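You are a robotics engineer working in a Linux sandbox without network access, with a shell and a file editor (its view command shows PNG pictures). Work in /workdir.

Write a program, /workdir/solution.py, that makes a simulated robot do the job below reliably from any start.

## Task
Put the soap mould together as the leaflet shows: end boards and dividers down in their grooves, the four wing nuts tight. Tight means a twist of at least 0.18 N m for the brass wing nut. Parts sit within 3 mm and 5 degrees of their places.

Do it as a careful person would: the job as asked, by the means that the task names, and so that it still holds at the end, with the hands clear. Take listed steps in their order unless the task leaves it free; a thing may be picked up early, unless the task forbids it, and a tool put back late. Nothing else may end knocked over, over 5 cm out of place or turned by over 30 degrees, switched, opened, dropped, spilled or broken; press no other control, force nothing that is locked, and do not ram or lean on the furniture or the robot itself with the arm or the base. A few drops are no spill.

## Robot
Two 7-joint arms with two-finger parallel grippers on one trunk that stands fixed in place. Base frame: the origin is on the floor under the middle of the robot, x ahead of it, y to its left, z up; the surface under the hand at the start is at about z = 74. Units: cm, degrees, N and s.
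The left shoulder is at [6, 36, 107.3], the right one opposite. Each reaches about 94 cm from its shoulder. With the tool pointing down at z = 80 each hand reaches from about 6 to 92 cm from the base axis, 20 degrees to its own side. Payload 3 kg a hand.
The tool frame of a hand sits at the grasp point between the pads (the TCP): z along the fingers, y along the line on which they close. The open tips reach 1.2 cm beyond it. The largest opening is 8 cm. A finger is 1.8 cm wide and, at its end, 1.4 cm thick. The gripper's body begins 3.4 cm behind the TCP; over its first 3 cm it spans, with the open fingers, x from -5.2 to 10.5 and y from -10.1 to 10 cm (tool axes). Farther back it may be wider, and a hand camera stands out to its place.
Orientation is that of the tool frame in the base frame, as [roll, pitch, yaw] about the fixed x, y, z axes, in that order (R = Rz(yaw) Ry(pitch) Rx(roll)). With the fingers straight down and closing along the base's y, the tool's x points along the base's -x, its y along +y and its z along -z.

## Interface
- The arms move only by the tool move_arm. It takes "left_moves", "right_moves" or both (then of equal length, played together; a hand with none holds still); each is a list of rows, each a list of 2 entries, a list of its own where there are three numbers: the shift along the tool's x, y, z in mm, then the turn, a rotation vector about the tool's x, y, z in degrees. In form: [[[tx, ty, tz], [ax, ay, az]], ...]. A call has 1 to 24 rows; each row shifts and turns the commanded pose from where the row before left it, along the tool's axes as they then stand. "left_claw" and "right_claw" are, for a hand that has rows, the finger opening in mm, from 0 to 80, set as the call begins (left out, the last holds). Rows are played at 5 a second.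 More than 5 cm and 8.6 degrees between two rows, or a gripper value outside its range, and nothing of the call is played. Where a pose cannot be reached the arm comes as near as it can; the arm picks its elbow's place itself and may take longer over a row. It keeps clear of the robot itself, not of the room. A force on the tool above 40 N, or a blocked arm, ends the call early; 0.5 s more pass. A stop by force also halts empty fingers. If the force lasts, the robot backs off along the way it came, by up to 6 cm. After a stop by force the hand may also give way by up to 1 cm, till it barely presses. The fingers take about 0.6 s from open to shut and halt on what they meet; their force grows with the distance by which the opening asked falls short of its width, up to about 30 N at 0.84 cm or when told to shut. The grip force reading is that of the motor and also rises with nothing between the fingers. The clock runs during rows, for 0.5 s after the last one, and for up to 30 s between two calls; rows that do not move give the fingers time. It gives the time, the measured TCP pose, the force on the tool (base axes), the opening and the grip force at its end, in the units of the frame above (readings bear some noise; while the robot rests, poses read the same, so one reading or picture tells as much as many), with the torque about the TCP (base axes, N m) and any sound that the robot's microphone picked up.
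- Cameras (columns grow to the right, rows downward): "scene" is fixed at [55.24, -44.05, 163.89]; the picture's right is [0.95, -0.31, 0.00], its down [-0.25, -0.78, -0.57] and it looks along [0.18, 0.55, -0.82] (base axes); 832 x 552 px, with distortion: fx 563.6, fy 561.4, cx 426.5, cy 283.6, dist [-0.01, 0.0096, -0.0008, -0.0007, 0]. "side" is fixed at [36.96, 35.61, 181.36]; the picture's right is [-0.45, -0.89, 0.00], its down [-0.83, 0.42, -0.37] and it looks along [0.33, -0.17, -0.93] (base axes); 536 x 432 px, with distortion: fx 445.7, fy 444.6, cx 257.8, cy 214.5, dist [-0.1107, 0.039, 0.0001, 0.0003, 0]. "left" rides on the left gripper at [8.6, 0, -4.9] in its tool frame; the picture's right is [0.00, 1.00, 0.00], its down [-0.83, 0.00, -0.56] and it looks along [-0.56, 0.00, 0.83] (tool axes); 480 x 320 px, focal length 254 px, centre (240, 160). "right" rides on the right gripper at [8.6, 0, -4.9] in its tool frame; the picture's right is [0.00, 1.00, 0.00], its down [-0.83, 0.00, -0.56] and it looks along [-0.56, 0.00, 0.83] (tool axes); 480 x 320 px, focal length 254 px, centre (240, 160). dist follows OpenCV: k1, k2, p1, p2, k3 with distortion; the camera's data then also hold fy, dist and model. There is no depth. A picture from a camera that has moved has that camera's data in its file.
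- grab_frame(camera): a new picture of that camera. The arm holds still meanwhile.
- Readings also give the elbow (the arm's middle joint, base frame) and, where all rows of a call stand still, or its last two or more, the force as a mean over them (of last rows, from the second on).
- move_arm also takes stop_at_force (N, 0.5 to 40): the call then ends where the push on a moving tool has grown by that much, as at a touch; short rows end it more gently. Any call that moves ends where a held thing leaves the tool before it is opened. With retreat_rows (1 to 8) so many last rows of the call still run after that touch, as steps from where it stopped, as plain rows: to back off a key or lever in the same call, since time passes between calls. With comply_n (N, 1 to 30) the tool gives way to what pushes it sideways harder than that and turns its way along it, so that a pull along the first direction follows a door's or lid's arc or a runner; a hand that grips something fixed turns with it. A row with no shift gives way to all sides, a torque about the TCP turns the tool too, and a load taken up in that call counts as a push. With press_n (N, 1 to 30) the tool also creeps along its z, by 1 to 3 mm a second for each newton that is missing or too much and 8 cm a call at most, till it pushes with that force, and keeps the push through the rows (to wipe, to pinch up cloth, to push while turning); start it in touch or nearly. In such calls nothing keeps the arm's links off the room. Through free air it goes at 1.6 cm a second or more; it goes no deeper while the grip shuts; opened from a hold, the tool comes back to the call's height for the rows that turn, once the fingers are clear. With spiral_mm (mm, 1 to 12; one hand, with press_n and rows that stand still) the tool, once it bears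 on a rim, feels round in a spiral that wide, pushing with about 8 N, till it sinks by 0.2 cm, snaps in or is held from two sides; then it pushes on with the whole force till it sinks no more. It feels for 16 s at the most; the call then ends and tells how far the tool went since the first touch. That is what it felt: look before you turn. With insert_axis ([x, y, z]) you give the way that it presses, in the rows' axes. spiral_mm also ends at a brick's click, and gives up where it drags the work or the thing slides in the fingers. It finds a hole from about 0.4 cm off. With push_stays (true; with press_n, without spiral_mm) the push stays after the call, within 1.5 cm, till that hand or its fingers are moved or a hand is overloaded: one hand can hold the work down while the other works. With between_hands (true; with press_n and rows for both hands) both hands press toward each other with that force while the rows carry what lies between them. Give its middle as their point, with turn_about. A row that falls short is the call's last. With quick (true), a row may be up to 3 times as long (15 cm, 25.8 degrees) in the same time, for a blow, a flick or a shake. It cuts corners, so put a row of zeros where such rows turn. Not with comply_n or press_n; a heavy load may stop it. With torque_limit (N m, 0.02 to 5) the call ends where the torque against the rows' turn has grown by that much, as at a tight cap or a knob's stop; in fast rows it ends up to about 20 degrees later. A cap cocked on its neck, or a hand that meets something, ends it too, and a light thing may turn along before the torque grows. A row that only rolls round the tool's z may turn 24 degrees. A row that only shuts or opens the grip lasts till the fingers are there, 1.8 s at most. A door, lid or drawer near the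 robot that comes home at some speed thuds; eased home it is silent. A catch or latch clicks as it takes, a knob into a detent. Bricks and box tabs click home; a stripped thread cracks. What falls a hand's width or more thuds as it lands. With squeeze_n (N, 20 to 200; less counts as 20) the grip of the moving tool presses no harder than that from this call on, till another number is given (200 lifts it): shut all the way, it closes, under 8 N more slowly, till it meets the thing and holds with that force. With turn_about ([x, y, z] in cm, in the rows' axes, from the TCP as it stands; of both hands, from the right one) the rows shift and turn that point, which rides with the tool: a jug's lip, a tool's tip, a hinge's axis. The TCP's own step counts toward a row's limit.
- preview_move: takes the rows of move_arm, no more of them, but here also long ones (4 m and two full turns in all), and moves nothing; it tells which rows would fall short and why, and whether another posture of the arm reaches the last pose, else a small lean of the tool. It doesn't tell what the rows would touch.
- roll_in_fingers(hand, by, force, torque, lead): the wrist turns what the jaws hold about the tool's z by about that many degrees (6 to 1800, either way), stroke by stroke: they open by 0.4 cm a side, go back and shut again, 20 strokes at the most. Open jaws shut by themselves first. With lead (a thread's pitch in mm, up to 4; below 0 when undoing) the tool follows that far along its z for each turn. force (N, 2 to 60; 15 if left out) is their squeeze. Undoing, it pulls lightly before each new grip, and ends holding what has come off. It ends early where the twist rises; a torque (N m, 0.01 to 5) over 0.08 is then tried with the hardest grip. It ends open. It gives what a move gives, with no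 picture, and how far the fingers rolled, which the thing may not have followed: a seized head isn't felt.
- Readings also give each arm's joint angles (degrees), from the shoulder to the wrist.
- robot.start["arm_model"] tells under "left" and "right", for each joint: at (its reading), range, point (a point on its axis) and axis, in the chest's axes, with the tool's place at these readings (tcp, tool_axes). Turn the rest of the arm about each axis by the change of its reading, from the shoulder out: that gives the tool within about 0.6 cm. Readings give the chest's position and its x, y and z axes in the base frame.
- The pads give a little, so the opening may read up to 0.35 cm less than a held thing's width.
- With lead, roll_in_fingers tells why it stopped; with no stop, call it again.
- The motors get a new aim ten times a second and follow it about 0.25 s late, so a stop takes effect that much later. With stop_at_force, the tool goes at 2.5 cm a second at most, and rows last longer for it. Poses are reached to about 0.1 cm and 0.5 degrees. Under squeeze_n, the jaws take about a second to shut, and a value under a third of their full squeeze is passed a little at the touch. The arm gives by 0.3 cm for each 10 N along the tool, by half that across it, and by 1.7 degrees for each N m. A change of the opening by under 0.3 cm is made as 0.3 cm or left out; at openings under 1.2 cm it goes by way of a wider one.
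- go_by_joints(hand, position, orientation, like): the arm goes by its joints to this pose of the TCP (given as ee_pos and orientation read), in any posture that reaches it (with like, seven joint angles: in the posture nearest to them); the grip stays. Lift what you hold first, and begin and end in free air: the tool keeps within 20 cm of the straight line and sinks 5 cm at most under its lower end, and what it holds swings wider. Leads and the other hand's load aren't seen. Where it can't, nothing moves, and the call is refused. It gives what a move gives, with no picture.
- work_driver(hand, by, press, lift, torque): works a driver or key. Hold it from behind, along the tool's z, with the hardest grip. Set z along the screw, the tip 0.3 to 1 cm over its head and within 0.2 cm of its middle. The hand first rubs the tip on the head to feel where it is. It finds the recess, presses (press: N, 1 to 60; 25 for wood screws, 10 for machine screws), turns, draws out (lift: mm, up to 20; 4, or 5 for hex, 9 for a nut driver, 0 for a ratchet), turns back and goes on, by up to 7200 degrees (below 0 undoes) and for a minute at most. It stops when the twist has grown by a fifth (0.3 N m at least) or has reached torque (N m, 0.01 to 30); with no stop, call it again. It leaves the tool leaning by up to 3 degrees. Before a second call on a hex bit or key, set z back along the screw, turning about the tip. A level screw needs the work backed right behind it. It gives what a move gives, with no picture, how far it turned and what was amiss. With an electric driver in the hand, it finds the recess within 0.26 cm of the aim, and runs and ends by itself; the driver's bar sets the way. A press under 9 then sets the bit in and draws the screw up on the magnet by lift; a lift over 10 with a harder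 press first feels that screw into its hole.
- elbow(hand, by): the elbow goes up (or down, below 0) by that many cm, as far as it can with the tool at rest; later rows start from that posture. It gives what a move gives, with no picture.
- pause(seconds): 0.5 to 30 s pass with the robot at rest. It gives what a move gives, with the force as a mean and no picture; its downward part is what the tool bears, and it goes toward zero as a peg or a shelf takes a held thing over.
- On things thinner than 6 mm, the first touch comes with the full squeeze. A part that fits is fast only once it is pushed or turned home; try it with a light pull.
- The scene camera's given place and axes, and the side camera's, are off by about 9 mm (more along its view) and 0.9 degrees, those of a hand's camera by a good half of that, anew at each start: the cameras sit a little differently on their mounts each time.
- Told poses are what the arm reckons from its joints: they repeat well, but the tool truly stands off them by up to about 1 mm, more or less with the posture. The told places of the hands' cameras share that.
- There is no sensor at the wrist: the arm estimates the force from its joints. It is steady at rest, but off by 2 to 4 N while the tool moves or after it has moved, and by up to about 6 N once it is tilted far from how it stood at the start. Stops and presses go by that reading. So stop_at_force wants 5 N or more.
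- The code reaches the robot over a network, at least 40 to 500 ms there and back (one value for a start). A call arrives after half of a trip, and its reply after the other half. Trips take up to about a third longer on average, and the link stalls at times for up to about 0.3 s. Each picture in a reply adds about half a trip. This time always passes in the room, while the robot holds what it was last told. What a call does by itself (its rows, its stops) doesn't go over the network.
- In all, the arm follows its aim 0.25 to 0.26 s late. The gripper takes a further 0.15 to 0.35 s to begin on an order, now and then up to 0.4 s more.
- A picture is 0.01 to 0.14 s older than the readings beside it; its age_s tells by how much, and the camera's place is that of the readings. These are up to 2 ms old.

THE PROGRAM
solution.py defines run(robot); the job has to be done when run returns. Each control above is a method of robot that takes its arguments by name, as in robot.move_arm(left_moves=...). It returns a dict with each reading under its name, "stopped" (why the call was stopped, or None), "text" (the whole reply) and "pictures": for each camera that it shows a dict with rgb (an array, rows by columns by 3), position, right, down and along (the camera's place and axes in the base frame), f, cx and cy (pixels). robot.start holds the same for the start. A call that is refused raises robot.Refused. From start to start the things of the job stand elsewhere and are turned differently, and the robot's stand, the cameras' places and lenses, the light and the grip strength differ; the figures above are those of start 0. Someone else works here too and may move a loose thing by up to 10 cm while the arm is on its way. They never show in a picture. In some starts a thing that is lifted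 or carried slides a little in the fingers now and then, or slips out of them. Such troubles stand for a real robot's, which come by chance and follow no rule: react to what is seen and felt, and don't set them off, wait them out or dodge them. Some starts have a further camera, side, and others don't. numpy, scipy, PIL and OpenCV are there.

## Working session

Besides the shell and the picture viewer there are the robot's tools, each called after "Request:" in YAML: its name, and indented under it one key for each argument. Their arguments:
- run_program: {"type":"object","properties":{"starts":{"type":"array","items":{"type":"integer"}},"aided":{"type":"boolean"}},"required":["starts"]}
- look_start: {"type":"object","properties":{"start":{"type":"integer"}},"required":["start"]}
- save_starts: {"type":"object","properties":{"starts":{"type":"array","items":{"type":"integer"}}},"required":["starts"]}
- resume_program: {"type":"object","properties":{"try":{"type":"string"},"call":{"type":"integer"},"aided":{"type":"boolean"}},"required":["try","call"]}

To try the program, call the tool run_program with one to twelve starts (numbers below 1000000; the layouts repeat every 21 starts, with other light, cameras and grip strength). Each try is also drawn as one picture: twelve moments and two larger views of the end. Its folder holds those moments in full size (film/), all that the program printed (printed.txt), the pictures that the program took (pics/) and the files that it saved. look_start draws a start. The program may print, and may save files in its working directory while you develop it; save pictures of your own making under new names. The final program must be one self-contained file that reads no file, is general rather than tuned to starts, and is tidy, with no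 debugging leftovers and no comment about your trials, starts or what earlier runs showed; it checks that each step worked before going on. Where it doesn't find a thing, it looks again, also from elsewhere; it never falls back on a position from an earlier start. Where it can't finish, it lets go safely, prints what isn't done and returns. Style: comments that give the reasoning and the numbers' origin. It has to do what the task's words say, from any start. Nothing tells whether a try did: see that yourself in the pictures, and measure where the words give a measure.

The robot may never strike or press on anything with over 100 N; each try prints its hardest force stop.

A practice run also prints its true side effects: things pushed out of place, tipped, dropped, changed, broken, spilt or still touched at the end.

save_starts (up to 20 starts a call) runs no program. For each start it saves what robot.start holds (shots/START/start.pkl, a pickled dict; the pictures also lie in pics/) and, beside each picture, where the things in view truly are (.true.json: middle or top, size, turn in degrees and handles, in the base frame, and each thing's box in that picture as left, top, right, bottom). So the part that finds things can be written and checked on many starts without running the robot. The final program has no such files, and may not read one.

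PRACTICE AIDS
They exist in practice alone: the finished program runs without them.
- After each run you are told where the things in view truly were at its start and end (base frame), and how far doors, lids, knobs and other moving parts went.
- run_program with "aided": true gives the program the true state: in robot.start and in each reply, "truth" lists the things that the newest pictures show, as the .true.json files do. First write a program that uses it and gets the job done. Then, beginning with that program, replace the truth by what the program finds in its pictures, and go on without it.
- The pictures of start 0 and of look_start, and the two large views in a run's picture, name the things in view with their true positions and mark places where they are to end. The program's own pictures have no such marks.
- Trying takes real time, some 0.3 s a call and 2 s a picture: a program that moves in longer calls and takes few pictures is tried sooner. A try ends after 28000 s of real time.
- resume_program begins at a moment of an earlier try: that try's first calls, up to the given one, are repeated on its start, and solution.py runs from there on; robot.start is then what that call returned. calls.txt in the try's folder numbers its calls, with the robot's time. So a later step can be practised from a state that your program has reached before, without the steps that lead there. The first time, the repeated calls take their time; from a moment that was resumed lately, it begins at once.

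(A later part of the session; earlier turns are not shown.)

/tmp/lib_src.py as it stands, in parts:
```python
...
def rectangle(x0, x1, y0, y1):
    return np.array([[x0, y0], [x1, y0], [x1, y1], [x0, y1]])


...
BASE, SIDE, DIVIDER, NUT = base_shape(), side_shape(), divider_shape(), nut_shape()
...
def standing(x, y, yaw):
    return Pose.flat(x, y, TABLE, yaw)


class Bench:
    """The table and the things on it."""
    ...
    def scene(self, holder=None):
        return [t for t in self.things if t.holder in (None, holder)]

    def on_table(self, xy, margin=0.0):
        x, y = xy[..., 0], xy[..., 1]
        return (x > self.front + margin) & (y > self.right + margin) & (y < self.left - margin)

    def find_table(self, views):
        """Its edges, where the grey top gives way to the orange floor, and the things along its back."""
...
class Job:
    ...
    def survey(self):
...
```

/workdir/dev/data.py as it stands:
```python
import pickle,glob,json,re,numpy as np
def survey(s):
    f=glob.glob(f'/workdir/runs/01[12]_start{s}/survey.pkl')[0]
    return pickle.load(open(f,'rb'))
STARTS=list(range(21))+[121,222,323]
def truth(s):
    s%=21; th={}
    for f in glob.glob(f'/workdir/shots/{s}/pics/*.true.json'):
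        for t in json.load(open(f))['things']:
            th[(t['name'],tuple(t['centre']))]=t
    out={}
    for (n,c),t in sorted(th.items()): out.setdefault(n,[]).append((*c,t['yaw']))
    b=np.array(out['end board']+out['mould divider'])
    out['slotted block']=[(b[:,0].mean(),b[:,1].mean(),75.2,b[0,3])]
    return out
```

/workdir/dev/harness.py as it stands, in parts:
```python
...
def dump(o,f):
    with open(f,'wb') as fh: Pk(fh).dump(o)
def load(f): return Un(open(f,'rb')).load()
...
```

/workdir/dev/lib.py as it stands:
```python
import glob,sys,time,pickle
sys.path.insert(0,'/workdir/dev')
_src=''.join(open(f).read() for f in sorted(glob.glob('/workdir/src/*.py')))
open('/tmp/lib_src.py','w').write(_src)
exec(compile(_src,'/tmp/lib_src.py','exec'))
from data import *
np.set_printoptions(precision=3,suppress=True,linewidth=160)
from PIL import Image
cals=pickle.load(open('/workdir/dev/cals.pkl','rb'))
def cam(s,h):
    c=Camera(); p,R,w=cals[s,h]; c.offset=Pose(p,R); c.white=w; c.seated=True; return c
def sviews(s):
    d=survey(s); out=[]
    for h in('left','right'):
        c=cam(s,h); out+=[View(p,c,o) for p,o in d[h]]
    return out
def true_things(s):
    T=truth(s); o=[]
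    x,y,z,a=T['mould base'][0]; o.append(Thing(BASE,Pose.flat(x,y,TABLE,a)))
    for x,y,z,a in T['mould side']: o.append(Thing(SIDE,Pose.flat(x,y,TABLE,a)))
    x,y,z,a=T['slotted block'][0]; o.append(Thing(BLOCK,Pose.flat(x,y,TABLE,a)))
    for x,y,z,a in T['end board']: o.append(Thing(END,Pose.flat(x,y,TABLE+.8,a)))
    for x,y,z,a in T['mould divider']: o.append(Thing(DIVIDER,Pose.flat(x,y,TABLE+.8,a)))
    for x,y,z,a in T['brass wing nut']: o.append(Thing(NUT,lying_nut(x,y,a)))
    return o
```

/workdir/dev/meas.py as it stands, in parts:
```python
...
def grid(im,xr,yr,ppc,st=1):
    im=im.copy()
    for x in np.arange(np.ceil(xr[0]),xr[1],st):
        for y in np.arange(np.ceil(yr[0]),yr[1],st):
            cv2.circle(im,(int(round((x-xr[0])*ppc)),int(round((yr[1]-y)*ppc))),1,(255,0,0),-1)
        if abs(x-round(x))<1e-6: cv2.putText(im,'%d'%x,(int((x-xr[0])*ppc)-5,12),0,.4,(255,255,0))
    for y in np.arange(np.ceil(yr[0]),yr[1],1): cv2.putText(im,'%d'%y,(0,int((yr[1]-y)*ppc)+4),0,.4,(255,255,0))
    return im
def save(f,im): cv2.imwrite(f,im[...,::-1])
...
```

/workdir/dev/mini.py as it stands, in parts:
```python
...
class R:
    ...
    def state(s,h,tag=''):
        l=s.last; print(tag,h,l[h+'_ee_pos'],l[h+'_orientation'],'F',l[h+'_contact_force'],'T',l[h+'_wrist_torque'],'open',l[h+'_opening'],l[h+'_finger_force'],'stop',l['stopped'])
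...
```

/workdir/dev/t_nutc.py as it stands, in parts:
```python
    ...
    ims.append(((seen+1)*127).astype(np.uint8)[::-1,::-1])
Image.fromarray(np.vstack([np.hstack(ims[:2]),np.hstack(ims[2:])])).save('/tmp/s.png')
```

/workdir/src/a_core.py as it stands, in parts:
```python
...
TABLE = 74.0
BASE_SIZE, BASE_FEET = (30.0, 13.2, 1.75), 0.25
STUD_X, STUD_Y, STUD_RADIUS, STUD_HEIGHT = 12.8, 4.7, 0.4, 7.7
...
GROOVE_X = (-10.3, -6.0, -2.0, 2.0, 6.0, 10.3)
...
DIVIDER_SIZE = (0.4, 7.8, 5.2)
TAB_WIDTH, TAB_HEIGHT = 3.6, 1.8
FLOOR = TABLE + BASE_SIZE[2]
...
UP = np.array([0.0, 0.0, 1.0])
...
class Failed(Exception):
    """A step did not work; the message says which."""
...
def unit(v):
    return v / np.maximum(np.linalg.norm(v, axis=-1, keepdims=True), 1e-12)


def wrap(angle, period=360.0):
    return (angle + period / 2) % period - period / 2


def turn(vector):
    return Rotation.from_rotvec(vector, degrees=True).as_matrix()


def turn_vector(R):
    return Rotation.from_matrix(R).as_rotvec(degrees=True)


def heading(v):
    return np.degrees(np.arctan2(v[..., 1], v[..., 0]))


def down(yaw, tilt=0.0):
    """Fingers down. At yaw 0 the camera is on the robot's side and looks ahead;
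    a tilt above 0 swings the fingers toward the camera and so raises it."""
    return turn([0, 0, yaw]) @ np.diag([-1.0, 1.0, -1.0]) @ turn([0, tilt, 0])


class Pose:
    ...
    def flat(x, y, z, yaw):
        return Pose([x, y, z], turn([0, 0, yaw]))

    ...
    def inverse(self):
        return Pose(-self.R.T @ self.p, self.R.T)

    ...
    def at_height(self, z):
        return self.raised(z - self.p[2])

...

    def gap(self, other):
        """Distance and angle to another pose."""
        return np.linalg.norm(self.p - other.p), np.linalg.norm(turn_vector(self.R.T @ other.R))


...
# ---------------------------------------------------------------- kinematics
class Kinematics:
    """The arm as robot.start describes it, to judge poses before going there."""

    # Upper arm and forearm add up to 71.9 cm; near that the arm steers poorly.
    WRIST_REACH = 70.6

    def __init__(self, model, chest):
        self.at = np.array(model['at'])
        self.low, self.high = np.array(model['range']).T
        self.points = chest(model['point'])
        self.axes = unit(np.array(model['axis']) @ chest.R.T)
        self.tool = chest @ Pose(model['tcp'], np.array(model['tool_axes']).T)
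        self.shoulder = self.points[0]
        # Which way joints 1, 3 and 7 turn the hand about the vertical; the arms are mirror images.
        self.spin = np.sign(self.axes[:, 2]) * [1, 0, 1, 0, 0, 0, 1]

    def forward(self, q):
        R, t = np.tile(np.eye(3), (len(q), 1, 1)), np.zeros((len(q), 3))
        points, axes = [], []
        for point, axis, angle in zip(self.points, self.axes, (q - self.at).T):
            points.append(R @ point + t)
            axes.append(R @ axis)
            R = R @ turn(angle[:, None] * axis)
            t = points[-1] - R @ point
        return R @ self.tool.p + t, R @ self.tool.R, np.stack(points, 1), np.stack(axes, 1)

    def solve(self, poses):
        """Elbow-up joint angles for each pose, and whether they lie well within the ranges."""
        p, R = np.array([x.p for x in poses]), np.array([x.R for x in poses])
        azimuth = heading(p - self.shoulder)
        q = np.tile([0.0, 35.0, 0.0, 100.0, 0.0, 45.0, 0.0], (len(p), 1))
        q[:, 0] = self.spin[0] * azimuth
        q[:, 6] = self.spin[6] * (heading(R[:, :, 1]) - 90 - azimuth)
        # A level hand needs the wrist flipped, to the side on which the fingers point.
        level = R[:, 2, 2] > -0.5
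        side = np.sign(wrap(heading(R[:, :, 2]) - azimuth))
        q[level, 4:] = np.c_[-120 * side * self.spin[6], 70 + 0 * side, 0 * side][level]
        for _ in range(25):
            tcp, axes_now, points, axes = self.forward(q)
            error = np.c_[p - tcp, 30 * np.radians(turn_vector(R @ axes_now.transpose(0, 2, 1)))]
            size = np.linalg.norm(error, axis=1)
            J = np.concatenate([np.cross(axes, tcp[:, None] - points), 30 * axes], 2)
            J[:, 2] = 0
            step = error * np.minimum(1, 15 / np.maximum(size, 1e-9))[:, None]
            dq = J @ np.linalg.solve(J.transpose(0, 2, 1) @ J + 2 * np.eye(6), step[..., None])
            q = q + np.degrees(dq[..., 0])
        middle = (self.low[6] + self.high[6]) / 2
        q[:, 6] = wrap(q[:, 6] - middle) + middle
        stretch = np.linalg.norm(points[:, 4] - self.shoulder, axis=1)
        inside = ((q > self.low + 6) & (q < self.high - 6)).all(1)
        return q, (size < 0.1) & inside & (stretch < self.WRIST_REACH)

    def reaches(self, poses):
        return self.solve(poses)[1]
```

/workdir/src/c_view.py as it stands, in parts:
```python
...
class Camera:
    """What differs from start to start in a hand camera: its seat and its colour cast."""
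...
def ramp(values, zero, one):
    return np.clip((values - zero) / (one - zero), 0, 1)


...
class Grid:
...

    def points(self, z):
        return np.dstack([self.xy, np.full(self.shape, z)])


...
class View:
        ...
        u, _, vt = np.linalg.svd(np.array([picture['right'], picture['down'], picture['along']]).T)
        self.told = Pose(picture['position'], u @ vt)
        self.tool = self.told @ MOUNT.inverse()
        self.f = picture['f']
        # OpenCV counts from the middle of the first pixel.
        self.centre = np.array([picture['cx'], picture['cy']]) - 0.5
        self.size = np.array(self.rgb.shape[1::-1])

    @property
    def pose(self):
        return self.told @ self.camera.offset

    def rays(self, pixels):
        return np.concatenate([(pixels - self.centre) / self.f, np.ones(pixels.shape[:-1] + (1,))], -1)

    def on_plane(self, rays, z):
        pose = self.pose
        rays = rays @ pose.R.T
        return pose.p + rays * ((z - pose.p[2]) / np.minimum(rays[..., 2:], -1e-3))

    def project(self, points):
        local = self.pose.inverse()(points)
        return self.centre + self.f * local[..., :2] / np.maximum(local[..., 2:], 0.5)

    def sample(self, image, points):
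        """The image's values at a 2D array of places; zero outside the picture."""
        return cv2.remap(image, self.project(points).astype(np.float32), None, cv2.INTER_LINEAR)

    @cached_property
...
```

```bash
cd /workdir && python3 - <<'EOF'
s=open('src/a_core.py').read()
a=s.index('class Kinematics:')
s=s[:a]+'''class Kinematics:
    """The arm as robot.start describes it, to judge poses before going there."""

    # Upper arm and forearm add up to 71.9 cm; near that the arm steers poorly.
    WRIST_REACH = 70.6
    # So far from the shoulder the fingers still point straight down, with 1 cm in hand.
    UPRIGHT_REACH = 78.3

    def __init__(self, model, chest):
        self.at = np.array(model['at'])
        self.low, self.high = np.array(model['range']).T + [[6], [-6]]
        # The wrist stays unflipped and clear of its singular, straight posture.
        self.low[4:6], self.high[4] = (-100, 12), 100
        self.points = chest(model['point'])
        self.axes = unit(np.array(model['axis']) @ chest.R.T)
        self.tool = chest @ Pose(model['tcp'], np.array(model['tool_axes']).T)
        self.shoulder = self.points[0]
        # Which way the first and last joints turn the hand about the vertical; the arms are mirror images.
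        self.swing, self.spin = np.sign(self.axes[[0, 6], 2])

    def wrist_angle(self, p, yaw):
        """The last joint's angle for fingers that point down with this yaw."""
        middle = (self.low[6] + self.high[6]) / 2
        return middle + wrap(self.spin * (yaw - heading(p[..., :2] - self.shoulder[:2])) - middle)

    def radius(self, p):
        return np.linalg.norm(p[..., :2] - self.shoulder[:2], axis=-1)

    def reaches_upright(self, p, yaw):
        angle = self.wrist_angle(p, yaw)
        return (self.radius(p) < self.UPRIGHT_REACH) & (angle > self.low[6]) & (angle < self.high[6])

    def forward(self, q):
        R, t = np.tile(np.eye(3), (len(q), 1, 1)), np.zeros((len(q), 3))
        points, axes = [], []
        for point, axis, angle in zip(self.points, self.axes, (q - self.at).T):
            points.append(R @ point + t)
            axes.append(R @ axis)
            R = R @ turn(angle[:, None] * axis)
            t = points[-1] - R @ point
        return R @ self.tool.p + t, R @ self.tool.R, np.stack(points, 1), np.stack(axes, 1)

    def solve(self, poses):
        """Elbow-up joint angles for each pose, and whether they lie well within the ranges."""
        p, R = np.array([x.p for x in poses]), np.array([x.R for x in poses])
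        q = np.tile([0.0, 40.0, 0.0, 95.0, 0.0, 45.0, 0.0], (len(p), 1))
        q[:, 0] = self.swing * heading(p - self.shoulder)
        q[:, 6] = upright = self.wrist_angle(p, np.array([x.tool_yaw for x in poses]))
        for _ in range(20):
            tcp, axes_now, points, axes = self.forward(q)
            error = np.c_[p - tcp, 30 * np.radians(turn_vector(R @ axes_now.transpose(0, 2, 1)))]
            size = np.linalg.norm(error, axis=1)
            J = np.concatenate([np.cross(axes, tcp[:, None] - points), 30 * axes], 2)
            J[:, 2] = 0
            step = error * np.minimum(1, 15 / np.maximum(size, 1e-9))[:, None]
            dq = J @ np.linalg.solve(J.transpose(0, 2, 1) @ J + 2 * np.eye(6), step[..., None])
            q = q + np.degrees(dq[..., 0])
        stretch = np.linalg.norm(points[:, 4] - self.shoulder, axis=1)
        inside = ((q > self.low) & (q < self.high)).all(1) & (upright > self.low[6]) & (upright < self.high[6])
        return q, (size < 0.1) & inside & (stretch < self.WRIST_REACH)

    def reaches(self, poses):
        return self.solve(poses)[1]
'''
s=s.replace('''    def gap(self''','''    @property
    def tool_lean(self):
        """The rotation vector that swings fingers pointing straight down to where these point."""
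        axis = np.cross(-UP, self.R[:, 2])
        return unit(axis) * np.degrees(np.arctan2(np.linalg.norm(axis), -self.R[2, 2]))

    @property
    def tool_yaw(self):
        """The yaw of `down` that is left once the lean is taken out."""
        x, y = self.R[:, 0], self.R[:, 1]
        return np.degrees(np.arctan2(-x[1] - y[0], y[1] - x[0]))

    def gap(self''')
open('src/a_core.py','w').write(s)
EOF
cat > src/b_arm.py <<'EOF'


# ---------------------------------------------------------------- one arm
# The tallest thing in the work area is a divider in the mould.
SKYLINE = FLOOR + DIVIDER_SIZE[2] + TAB_HEIGHT


def line(start, goal, step=4.5, swing=8.0, twist=None, level=True):
    """Poses along a straight line; `twist` is the whole turn about the vertical.

    With `level` the hand's lean turns with it, so that what it holds stays upright.
    Without, the lean keeps its bearing, which is what keeps far poses within reach.
    """
    twist = wrap(goal.tool_yaw - start.tool_yaw) if twist is None else twist
    carry = twist if level else 0.0
    lean, last_lean = start.tool_lean, turn([0, 0, -carry]) @ goal.tool_lean
    angle = np.hypot(twist, np.linalg.norm(last_lean - lean)) + 0.3 * min(abs(twist), np.linalg.norm(last_lean - lean))
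    count = max(1, int(np.ceil(max(np.linalg.norm(goal.p - start.p) / step, angle / swing))))
    return [Pose(start.p + t * (goal.p - start.p),
                 turn(turn([0, 0, t * carry]) @ (lean + t * (last_lean - lean))) @ down(start.tool_yaw + t * twist))
            for t in np.arange(1, count + 1) / count]


class Arm:
    """Moves one hand. Rows are relative, so the commanded pose is kept here as `aim`."""

    def __init__(self, robot, name):
        self.robot, self.name = robot, name
        start = robot.start
        chest = Pose(start['chest position'], np.array(start['chest axes']).T)
        self.kinematics = Kinematics(start['arm_model'][name], chest)
        self.camera = Camera()
        self.load = None
        self.bias = np.zeros(3)
        self.read(start)
        self.look()
        self.aim = self.pose

    def read(self, reply):
        name = self.name
        R = Rotation.from_euler('xyz', reply[name + '_orientation'], degrees=True).as_matrix()
        self.told = np.array(reply[name + '_ee_pos'])
        self.pose = Pose(self.told + self.bias, R)
        self.joints = np.array(reply[name + '_joint angles'])
        self.opening = reply[name + '_opening']
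        self.force = np.array(reply[name + '_contact_force'])
        self.torque = np.array(reply[name + '_wrist_torque'])
        self.stopped = reply['stopped']

    def look(self):
        """A picture. Its camera data give the tool's pose more finely than the readings do."""
        picture = self.robot.grab_frame(camera=self.name)['pictures'][self.name]
        view = View(picture, self.camera, self.opening)
        self.pose = view.tool
        self.bias += 0.3 * (view.tool.p - self.told - self.bias)
        return view

    def play(self, poses, claw=None, **options):
        """One row for each pose. Returns False if the robot ended the rows early."""
        if claw is not None:
            options[self.name + '_claw'] = 10.0 * claw
        for first in range(0, len(poses), 24):
            rows = []
            for pose in poses[first:first + 24]:
                step = self.aim.inverse() @ pose
                rows.append([np.round(10 * step.p, 4).tolist(), np.round(turn_vector(step.R), 4).tolist()])
                self.aim = pose
            self.read(self.robot.move_arm(**{self.name + '_moves': rows}, **options))
            if self.stopped:
                self.aim = self.pose
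                return False
        return True

    def move(self, goal, step=4.5, swing=8.0, settle=0, **options):
        return self.play(line(self.aim, goal, step, swing) + [goal] * settle, **options)

    def twist_to(self, goal):
        """The turn about the vertical that gets there without passing the wrist's end stop."""
        arm = self.kinematics
        ends = [arm.spin * arm.wrist_angle(x.p, x.tool_yaw) + heading(x.p - arm.shoulder) for x in (self.aim, goal)]
        return ends[1] - ends[0]

    def clear_height(self):
        """The TCP's height at which the fingers and their load pass 1 cm over everything."""
        if self.load is None:
            return SKYLINE + 3.0
        lowest = np.concatenate([self.aim(solid) for solid in self.load.solids()])[:, 2].min()
        return SKYLINE + max(2.5, self.aim.p[2] - lowest + 1.0)

    def travel(self, goal, height=None, claw=None, settle=1):
        """Up to a clear height, across, and straight down."""
        height = height or self.clear_height()
        start, end = (x.at_height(max(x.p[2], height)) for x in (self.aim, goal))
        poses = line(self.aim, start, 2.5) if start.p[2] > self.aim.p[2] + 0.01 else []
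        poses += line(start, end, twist=self.twist_to(goal), level=self.load is not None and self.load.shape is not NUT)
        if end.p[2] > goal.p[2] + 0.01:
            poses += [end] + line(end, goal, 2.5)
        if not self.play(poses + [goal] * settle, claw) or (np.array(self.pose.gap(goal)) > [0.7, 2.5]).any():
            self.aim = self.pose
            raise Failed(f'the {self.name} arm did not get to {np.round(goal.p, 1)}: {self.stopped}')

    def grip(self, opening, rows=4):
        self.play([self.aim] * rows, claw=opening)
        return self.opening

    def park(self):
        """Out of the other arm's way, beside the robot."""
        place = Pose([46.0, 42.0 * np.sign(self.kinematics.shoulder[1]), 103.0], down(0))
        if self.aim.gap(place)[0] > 0.5:
            self.travel(place, settle=0)
EOF
cat > src/g_plan.py <<'EOF'


# ---------------------------------------------------------------- room for the hand
def patch(corner, first, second, spacing):
    """Points over a parallelogram."""
    u, v = (np.linspace(0, 1, int(np.linalg.norm(side) / spacing) + 2) for side in (first, second))
    return (np.array(corner) + u[:, None, None] * first + v[:, None] * second).reshape(-1, 3)


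def body_points():
    """The hand behind its fingers, in the tool frame, 3 mm larger than it measures in pictures."""
    angle = np.arange(0, 2 * np.pi, 0.3)
    wrist = [np.c_[5.5 * np.cos(angle), 5.5 * np.sin(angle), 0 * angle - back] for back in (11, 15, 20, 25)]
    outline = [(-2.0, -3.1, 10.6), (2.0, -3.1, 10.6), (3.4, -4.8, 10.6), (9.9, -4.8, 4.6), (11.2, -6.7, 4.6),
               (-2.0, -3.1, 10.6), (-3.4, -4.8, 10.6), (-2.8, -4.4, 2.1), (-5.4, -4.4, 2.1), (-5.5, -8.0, 2.1)]
    faces = [patch([x0, -min(y0, y1), z0], [x1 - x0, 0, z1 - z0], [0, 2 * min(y0, y1), 0], 0.9)
             for k, ((x0, z0, y0), (x1, z1, y1)) in enumerate(zip(outline, outline[1:])) if k != 4]
    return np.concatenate(wrist + faces)


BODY = body_points()


def hand_points(opening):
    outline = [(0.0, 1.25), (1.4, 1.25), (1.55, -0.6), (3.4, -3.4)]
    faces = [patch([-0.9, side * (opening / 2 + y0), z0], [0, side * (y1 - y0), z1 - z0], [1.8, 0, 0], 0.5)
             for side in (1, -1) for (y0, z0), (y1, z1) in zip(outline, outline[1:])]
    return np.concatenate(faces + [BODY])


class Relief:
    """How high things stand over each cell of the table; they count 3 mm wider than they are."""

    def __init__(self, bench, without=()):
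        self.bench, self.grid = bench, bench.fine
        heights = np.float32(bench.backdrop)
        solids = [solid for thing in bench.scene() if thing not in without for solid in thing.solids()]
        for solid in sorted(solids, key=lambda solid: solid[:, 2].max()):
            cv2.fillConvexPoly(heights, cv2.convexHull(self.grid.cells(solid)[:, ::-1].copy()), solid[:, 2].max())
        self.heights = cv2.dilate(heights, cv2.getStructuringElement(cv2.MORPH_ELLIPSE, (3, 3)))
        self.room = ndimage.distance_transform_edt((self.heights < TABLE + 0.1) & bench.on_table(self.grid.xy))
        self.room *= self.grid.cell

    def at(self, values, points):
        return values[tuple(np.moveaxis(self.grid.cells(points), -1, 0))]

    def admits(self, poses, opening):
        """Whether the hand can come straight down to each pose."""
        points = hand_points(opening)
        placed = np.array([pose(points) for pose in poses])
        return (placed[..., 2] > self.at(self.heights, placed) - 0.02).all(1)


# ---------------------------------------------------------------- places in the mould
def side_seat(k):
    """In the base's frame; the grooves face inward."""
    return Pose.flat(0, (-STUD_Y, STUD_Y)[k], BASE_SIZE[2], 180 * k)


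def board_seat(k):
    return Pose([GROOVE_X[k], 0, BASE_SIZE[2]])


STUDS = np.array([[x, y, STUD_HEIGHT] for x in (-STUD_X, STUD_X) for y in (-STUD_Y, STUD_Y)])


# ---------------------------------------------------------------- a route for the base
class BaseRoute:
    """Slides the base, in thought, to where the hands can reach all of it.

    A hand steers it by spreading its fingers between the two studs of one end.
    States are the base's x, y and yaw, the yaw pointing at the end that is held.
    """

    TURN = 4.0
    REGRIP = 40.0

    def __init__(self, bench, arms, obstacles, nuts):
        self.bench, self.arms = bench, arms
        here = bench.base.pose
        self.counts = np.array([30, 28, 0])
        x, y = here.p[0] + np.arange(-34, 9), here.p[1] + np.arange(-26, 27)
        yaw = here.yaw + np.arange(0, 360, self.TURN)
        self.states = np.stack(np.meshgrid(x, y, yaw, indexing='ij'), -1)
        self.start = (34, 26, 0)
        self.hard, self.soft = self.gaps(obstacles, True), self.gaps(nuts, False)

    def place(self, local):
        """Where a point of the base lies in each state."""
        x, y, yaw = np.moveaxis(self.states, -1, 0)
        c, s = np.cos(np.radians(yaw)), np.sin(np.radians(yaw))
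        return np.stack([x + c * local[0] - s * local[1], y + s * local[0] + c * local[1]], -1)

    def gaps(self, things, with_table):
        """The distance from the base's rim to the nearest of these things, in each state."""
        bench = self.bench
        relief = Relief(bench, [t for t in bench.things if t not in things])
        room = relief.room if with_table else ndimage.distance_transform_edt(
            relief.heights <= np.float32(bench.backdrop) + 0.1) * relief.grid.cell
        half = np.array(BASE_SIZE[:2]) / 2
        rim = [half * [t, s] for s in (-1, 1) for t in np.linspace(-1, 1, 25)]
        rim += [half * [s, t] for s in (-1, 1) for t in np.linspace(-1, 1, 11)]
        return np.minimum.reduce([relief.at(room, self.place(point)) for point in rim])

    def spare_reach(self):
        """By how much the arms reach the farthest of the places in the mould, in each state."""
        left, right = (arm.kinematics for arm in self.arms)
        radii = [np.minimum(left.radius(self.place(stud)), right.radius(self.place(stud))) for stud in STUDS]
        radii += [left.radius(self.place(side_seat(k).p)) for k in (0, 1)]
        radii += [right.radius(self.place(board_seat(k).p)) for k in (0, 5)]
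        return Kinematics.UPRIGHT_REACH - np.maximum.reduce(radii)

    def plan(self):
        """The first leg of the cheapest route, as (arm, hand yaw less base yaw, states); and all its states."""
        grips = [(arm, flip) for arm in self.arms for flip in (0, 180)]
        hand = self.place([STUD_X, 0])
        free = self.hard > 0.3
        free[self.start[:2]][[0, len(self.states[0, 0]) // 2]] = True
        usable = np.array([free & arm.kinematics.reaches_upright(hand, self.states[..., 2] + flip)
                           for arm, flip in grips])
        number = np.where(usable, usable.cumsum().reshape(usable.shape) - 1, -1)
        # A narrow gap costs up to 9 times the way; a nut in the way has to be put aside first.
        price = 1 + 8 * ramp(self.hard, 2.0, 0.3) + 8 * ramp(self.soft, 1.2, 0.2)
        price, links = np.broadcast_to(price, usable.shape), []

        def link(others, cost):
            both = usable & (others >= 0)
            links.append((number[both], others[both], np.broadcast_to(cost, usable.shape)[both]))
        padded = np.pad(number, [(0, 0), (1, 1), (1, 1), (0, 0)], constant_values=-1)
        for step in itertools.product((-1, 0, 1), repeat=3):
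            if any(step):
                length = np.hypot(np.hypot(*step[:2]), np.radians(self.TURN) * 10 * step[2])
                link(np.roll(padded, step, (1, 2, 3))[:, 1:-1, 1:-1], price * length)
        half = usable.shape[3] // 2
        for other, end in itertools.product(range(4), (0, half)):
            if other or end:
                link(np.roll(number, (other, end), (0, 3)), self.REGRIP)
        rows, columns, costs = map(np.concatenate, zip(*links))
        starts = number[(slice(None),) + self.start[:2]][:, [0, half]]
        if starts.max() < 0:
            return None
        count = usable.sum()
        cost, before, _ = dijkstra(sparse.csr_matrix((costs, (rows, columns)), (count, count)),
                                   indices=starts[starts >= 0], min_only=True, return_predecessors=True)
        # Reach to spare, up to 3 cm, and room around the mould are worth a longer way.
        spare = self.spare_reach()
        lack = np.where(spare > 0.5, 12 * np.maximum(3 - spare, 0) + 15 * np.maximum(2.5 - self.hard, 0), np.inf)
        total = cost + np.broadcast_to(lack, usable.shape)[usable]
        if not np.isfinite(total.min()):
            return None
        nodes = [total.argmin()]
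        while before[nodes[-1]] >= 0:
            nodes.append(before[nodes[-1]])
        route = np.argwhere(usable)[nodes[::-1]]
        states = self.states[tuple(route[:, 1:].T)]
        regrips = (np.diff(route[:, 0]) != 0) | (np.abs(wrap(np.diff(states[:, 2]))) > 90)
        leg = states[:np.append(regrips, True).argmax() + 1]
        return (*grips[route[0, 0]], leg), states
EOF
python3 - <<'EOF'
s=open('/workdir/src/c_view.py').read()
s=s.replace('''    def points(self, z):''','''    def cells(self, points):
        return np.clip(np.round((points[..., :2] - self.LOW) / self.cell), 0, np.array(self.shape) - 1).astype(np.int32)

    def points(self, z):''')
open('/workdir/src/c_view.py','w').write(s)
s=open('/workdir/src/g_plan.py').read()
s=s.replace("        self.counts = np.array([30, 28, 0])\n","")
open('/workdir/src/g_plan.py','w').write(s)
EOF
cat >> dev/lib.py <<'EOF'
class FakeArm:
    def __init__(s,name):
        d=survey(0)['start']; s.name=name; s.load=None
        s.kinematics=Kinematics(d['arm_model'][name],Pose(d['chest position'],np.array(d['chest axes']).T))
def true_bench(s):
    import os
    f=f'/tmp/table_{s}.pkl'; b=Bench()
    if not os.path.exists(f):
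        b.find_table(sviews(s)); pickle.dump((b.front,b.right,b.left,b.backdrop),open(f,'wb'))
    b.front,b.right,b.left,b.backdrop=pickle.load(open(f,'rb'))
    t=true_things(s); b.base=t[0]; b.sides=t[1:3]; b.block=t[3]; b.nuts=t[10:]
    b.boards=sorted(t[4:10],key=lambda x:b.block.pose.inverse()(x.middle)[0])
    return b
def draw(b,extra=(),scale=4):
    g=b.fine; im=np.full((int(66*scale),int(150*scale),3),120,np.uint8)
    P=lambda p:np.round((np.array([88-p[...,1],112-p[...,0]]).T)*scale).astype(np.int32)
    bd=cv2.resize(np.uint8((b.backdrop>74.1)|~b.on_table(g.xy))[::-1,::-1],im.shape[1::-1]); im[bd>0]=60
    for pts,col in extra: cv2.polylines(im,[P(np.array(pts))],True,col,1)
    for t in b.things:
        for so in t.solids(): cv2.fillConvexPoly(im,cv2.convexHull(P(so)),{'base':(90,50,40),'side':(230,180,120),'wing nut':(255,230,0),'slotted block':(70,40,30)}.get(t.shape.name,(255,255,255)))
    return im
EOF
cat > dev/t_route.py <<'EOF'
from lib import *
arms=[FakeArm('left'),FakeArm('right')]; ims=[]
for s in range(21):
    b=true_bench(s); t0=time.time()
    r=BaseRoute(b,arms,[b.block]+b.sides+b.boards,b.nuts); out=r.plan(); ex=[]
    if out:
        (arm,flip,leg),st=out; print(s,arm.name,flip,len(leg),len(st),st[0],st[-1],round(time.time()-t0,1))
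        R=rectangle(-15,15,-6.6,6.6)
        ex=[(standing(*x)(np.c_[R,np.zeros(4)]),(150,200,150)) for x in st[::3]]+[(standing(*st[-1])(np.c_[R,np.zeros(4)]),(255,0,0))]
    else: print(s,None)
    im=draw(b,ex,3); cv2.putText(im,str(s),(3,15),0,.5,(255,255,255)); ims.append(im)
ims+=[ims[0]*0]*3
Image.fromarray(np.vstack([np.hstack(ims[i:i+4]) for i in range(0,24,4)])).save('/tmp/s.png')
EOF
python3 dev/t_route.py
```

```text
0 left 180 15 15 [ 69.6  13.1 140. ] [59.6  8.1 92. ] 2.0
1 left 0 1 1 [ 62.2   2.6 276. ] [ 62.2   2.6 276. ] 1.9
2 left 0 19 19 [68.7 16.4  9. ] [62.7  1.4 81. ] 2.0
3 right 180 17 17 [ 77.4  -6.5 207. ] [ 65.4  -6.5 271. ] 2.1
4 left 0 16 16 [ 75.2   5.7 195. ] [ 64.2  -2.3 255. ] 2.1
5 left 0 19 19 [ 78.8   3.8 197. ] [ 65.8  -1.2 269. ] 1.9
6 left 0 26 26 [ 85.4   9.  176. ] [ 64.4   4.  272. ] 1.9
7 left 180 10 10 [73.   7.9 92. ] [ 64.    4.9 104. ] 2.1
8 None
9 left 0 23 23 [  81.7    8.3 -176. ] [  64.7   -2.7 -104. ] 2.1
10 left 180 15 15 [76.8 13.6 88. ] [62.8  3.6 96. ] 2.2
11 left 0 11 11 [75.  1. 90.] [65. -3. 74.] 1.8
12 left 180 27 27 [  77.4    4.  -166. ] [60.4  7.  94. ] 1.8
13 right 180 23 23 [ 73.   -4.9 174. ] [ 63.   -5.9 262. ] 2.1
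14 left 180 19 19 [  76.7    3.2 -179. ] [ 65.7   4.2 109. ] 2.0
15 left 180 10 10 [ 73.8   2.2 149. ] [ 66.8   1.2 113. ] 2.1
16 left 180 21 21 [ 76.2   2.7 190. ] [ 70.2   0.7 110. ] 1.9
17 left 180 8 8 [75.  -4.5 90. ] [ 68.   -0.5 106. ] 1.8
18 left 0 18 18 [  70.5    8.5 -172. ] [  64.5   -2.5 -104. ] 2.2
19 left 0 2 2 [ 63.1   6.2 -80. ] [ 62.1   5.2 276. ] 1.9
20 left 180 18 18 [ 73.9  -5.5 186. ] [ 66.9  -2.5 118. ] 2.1
```

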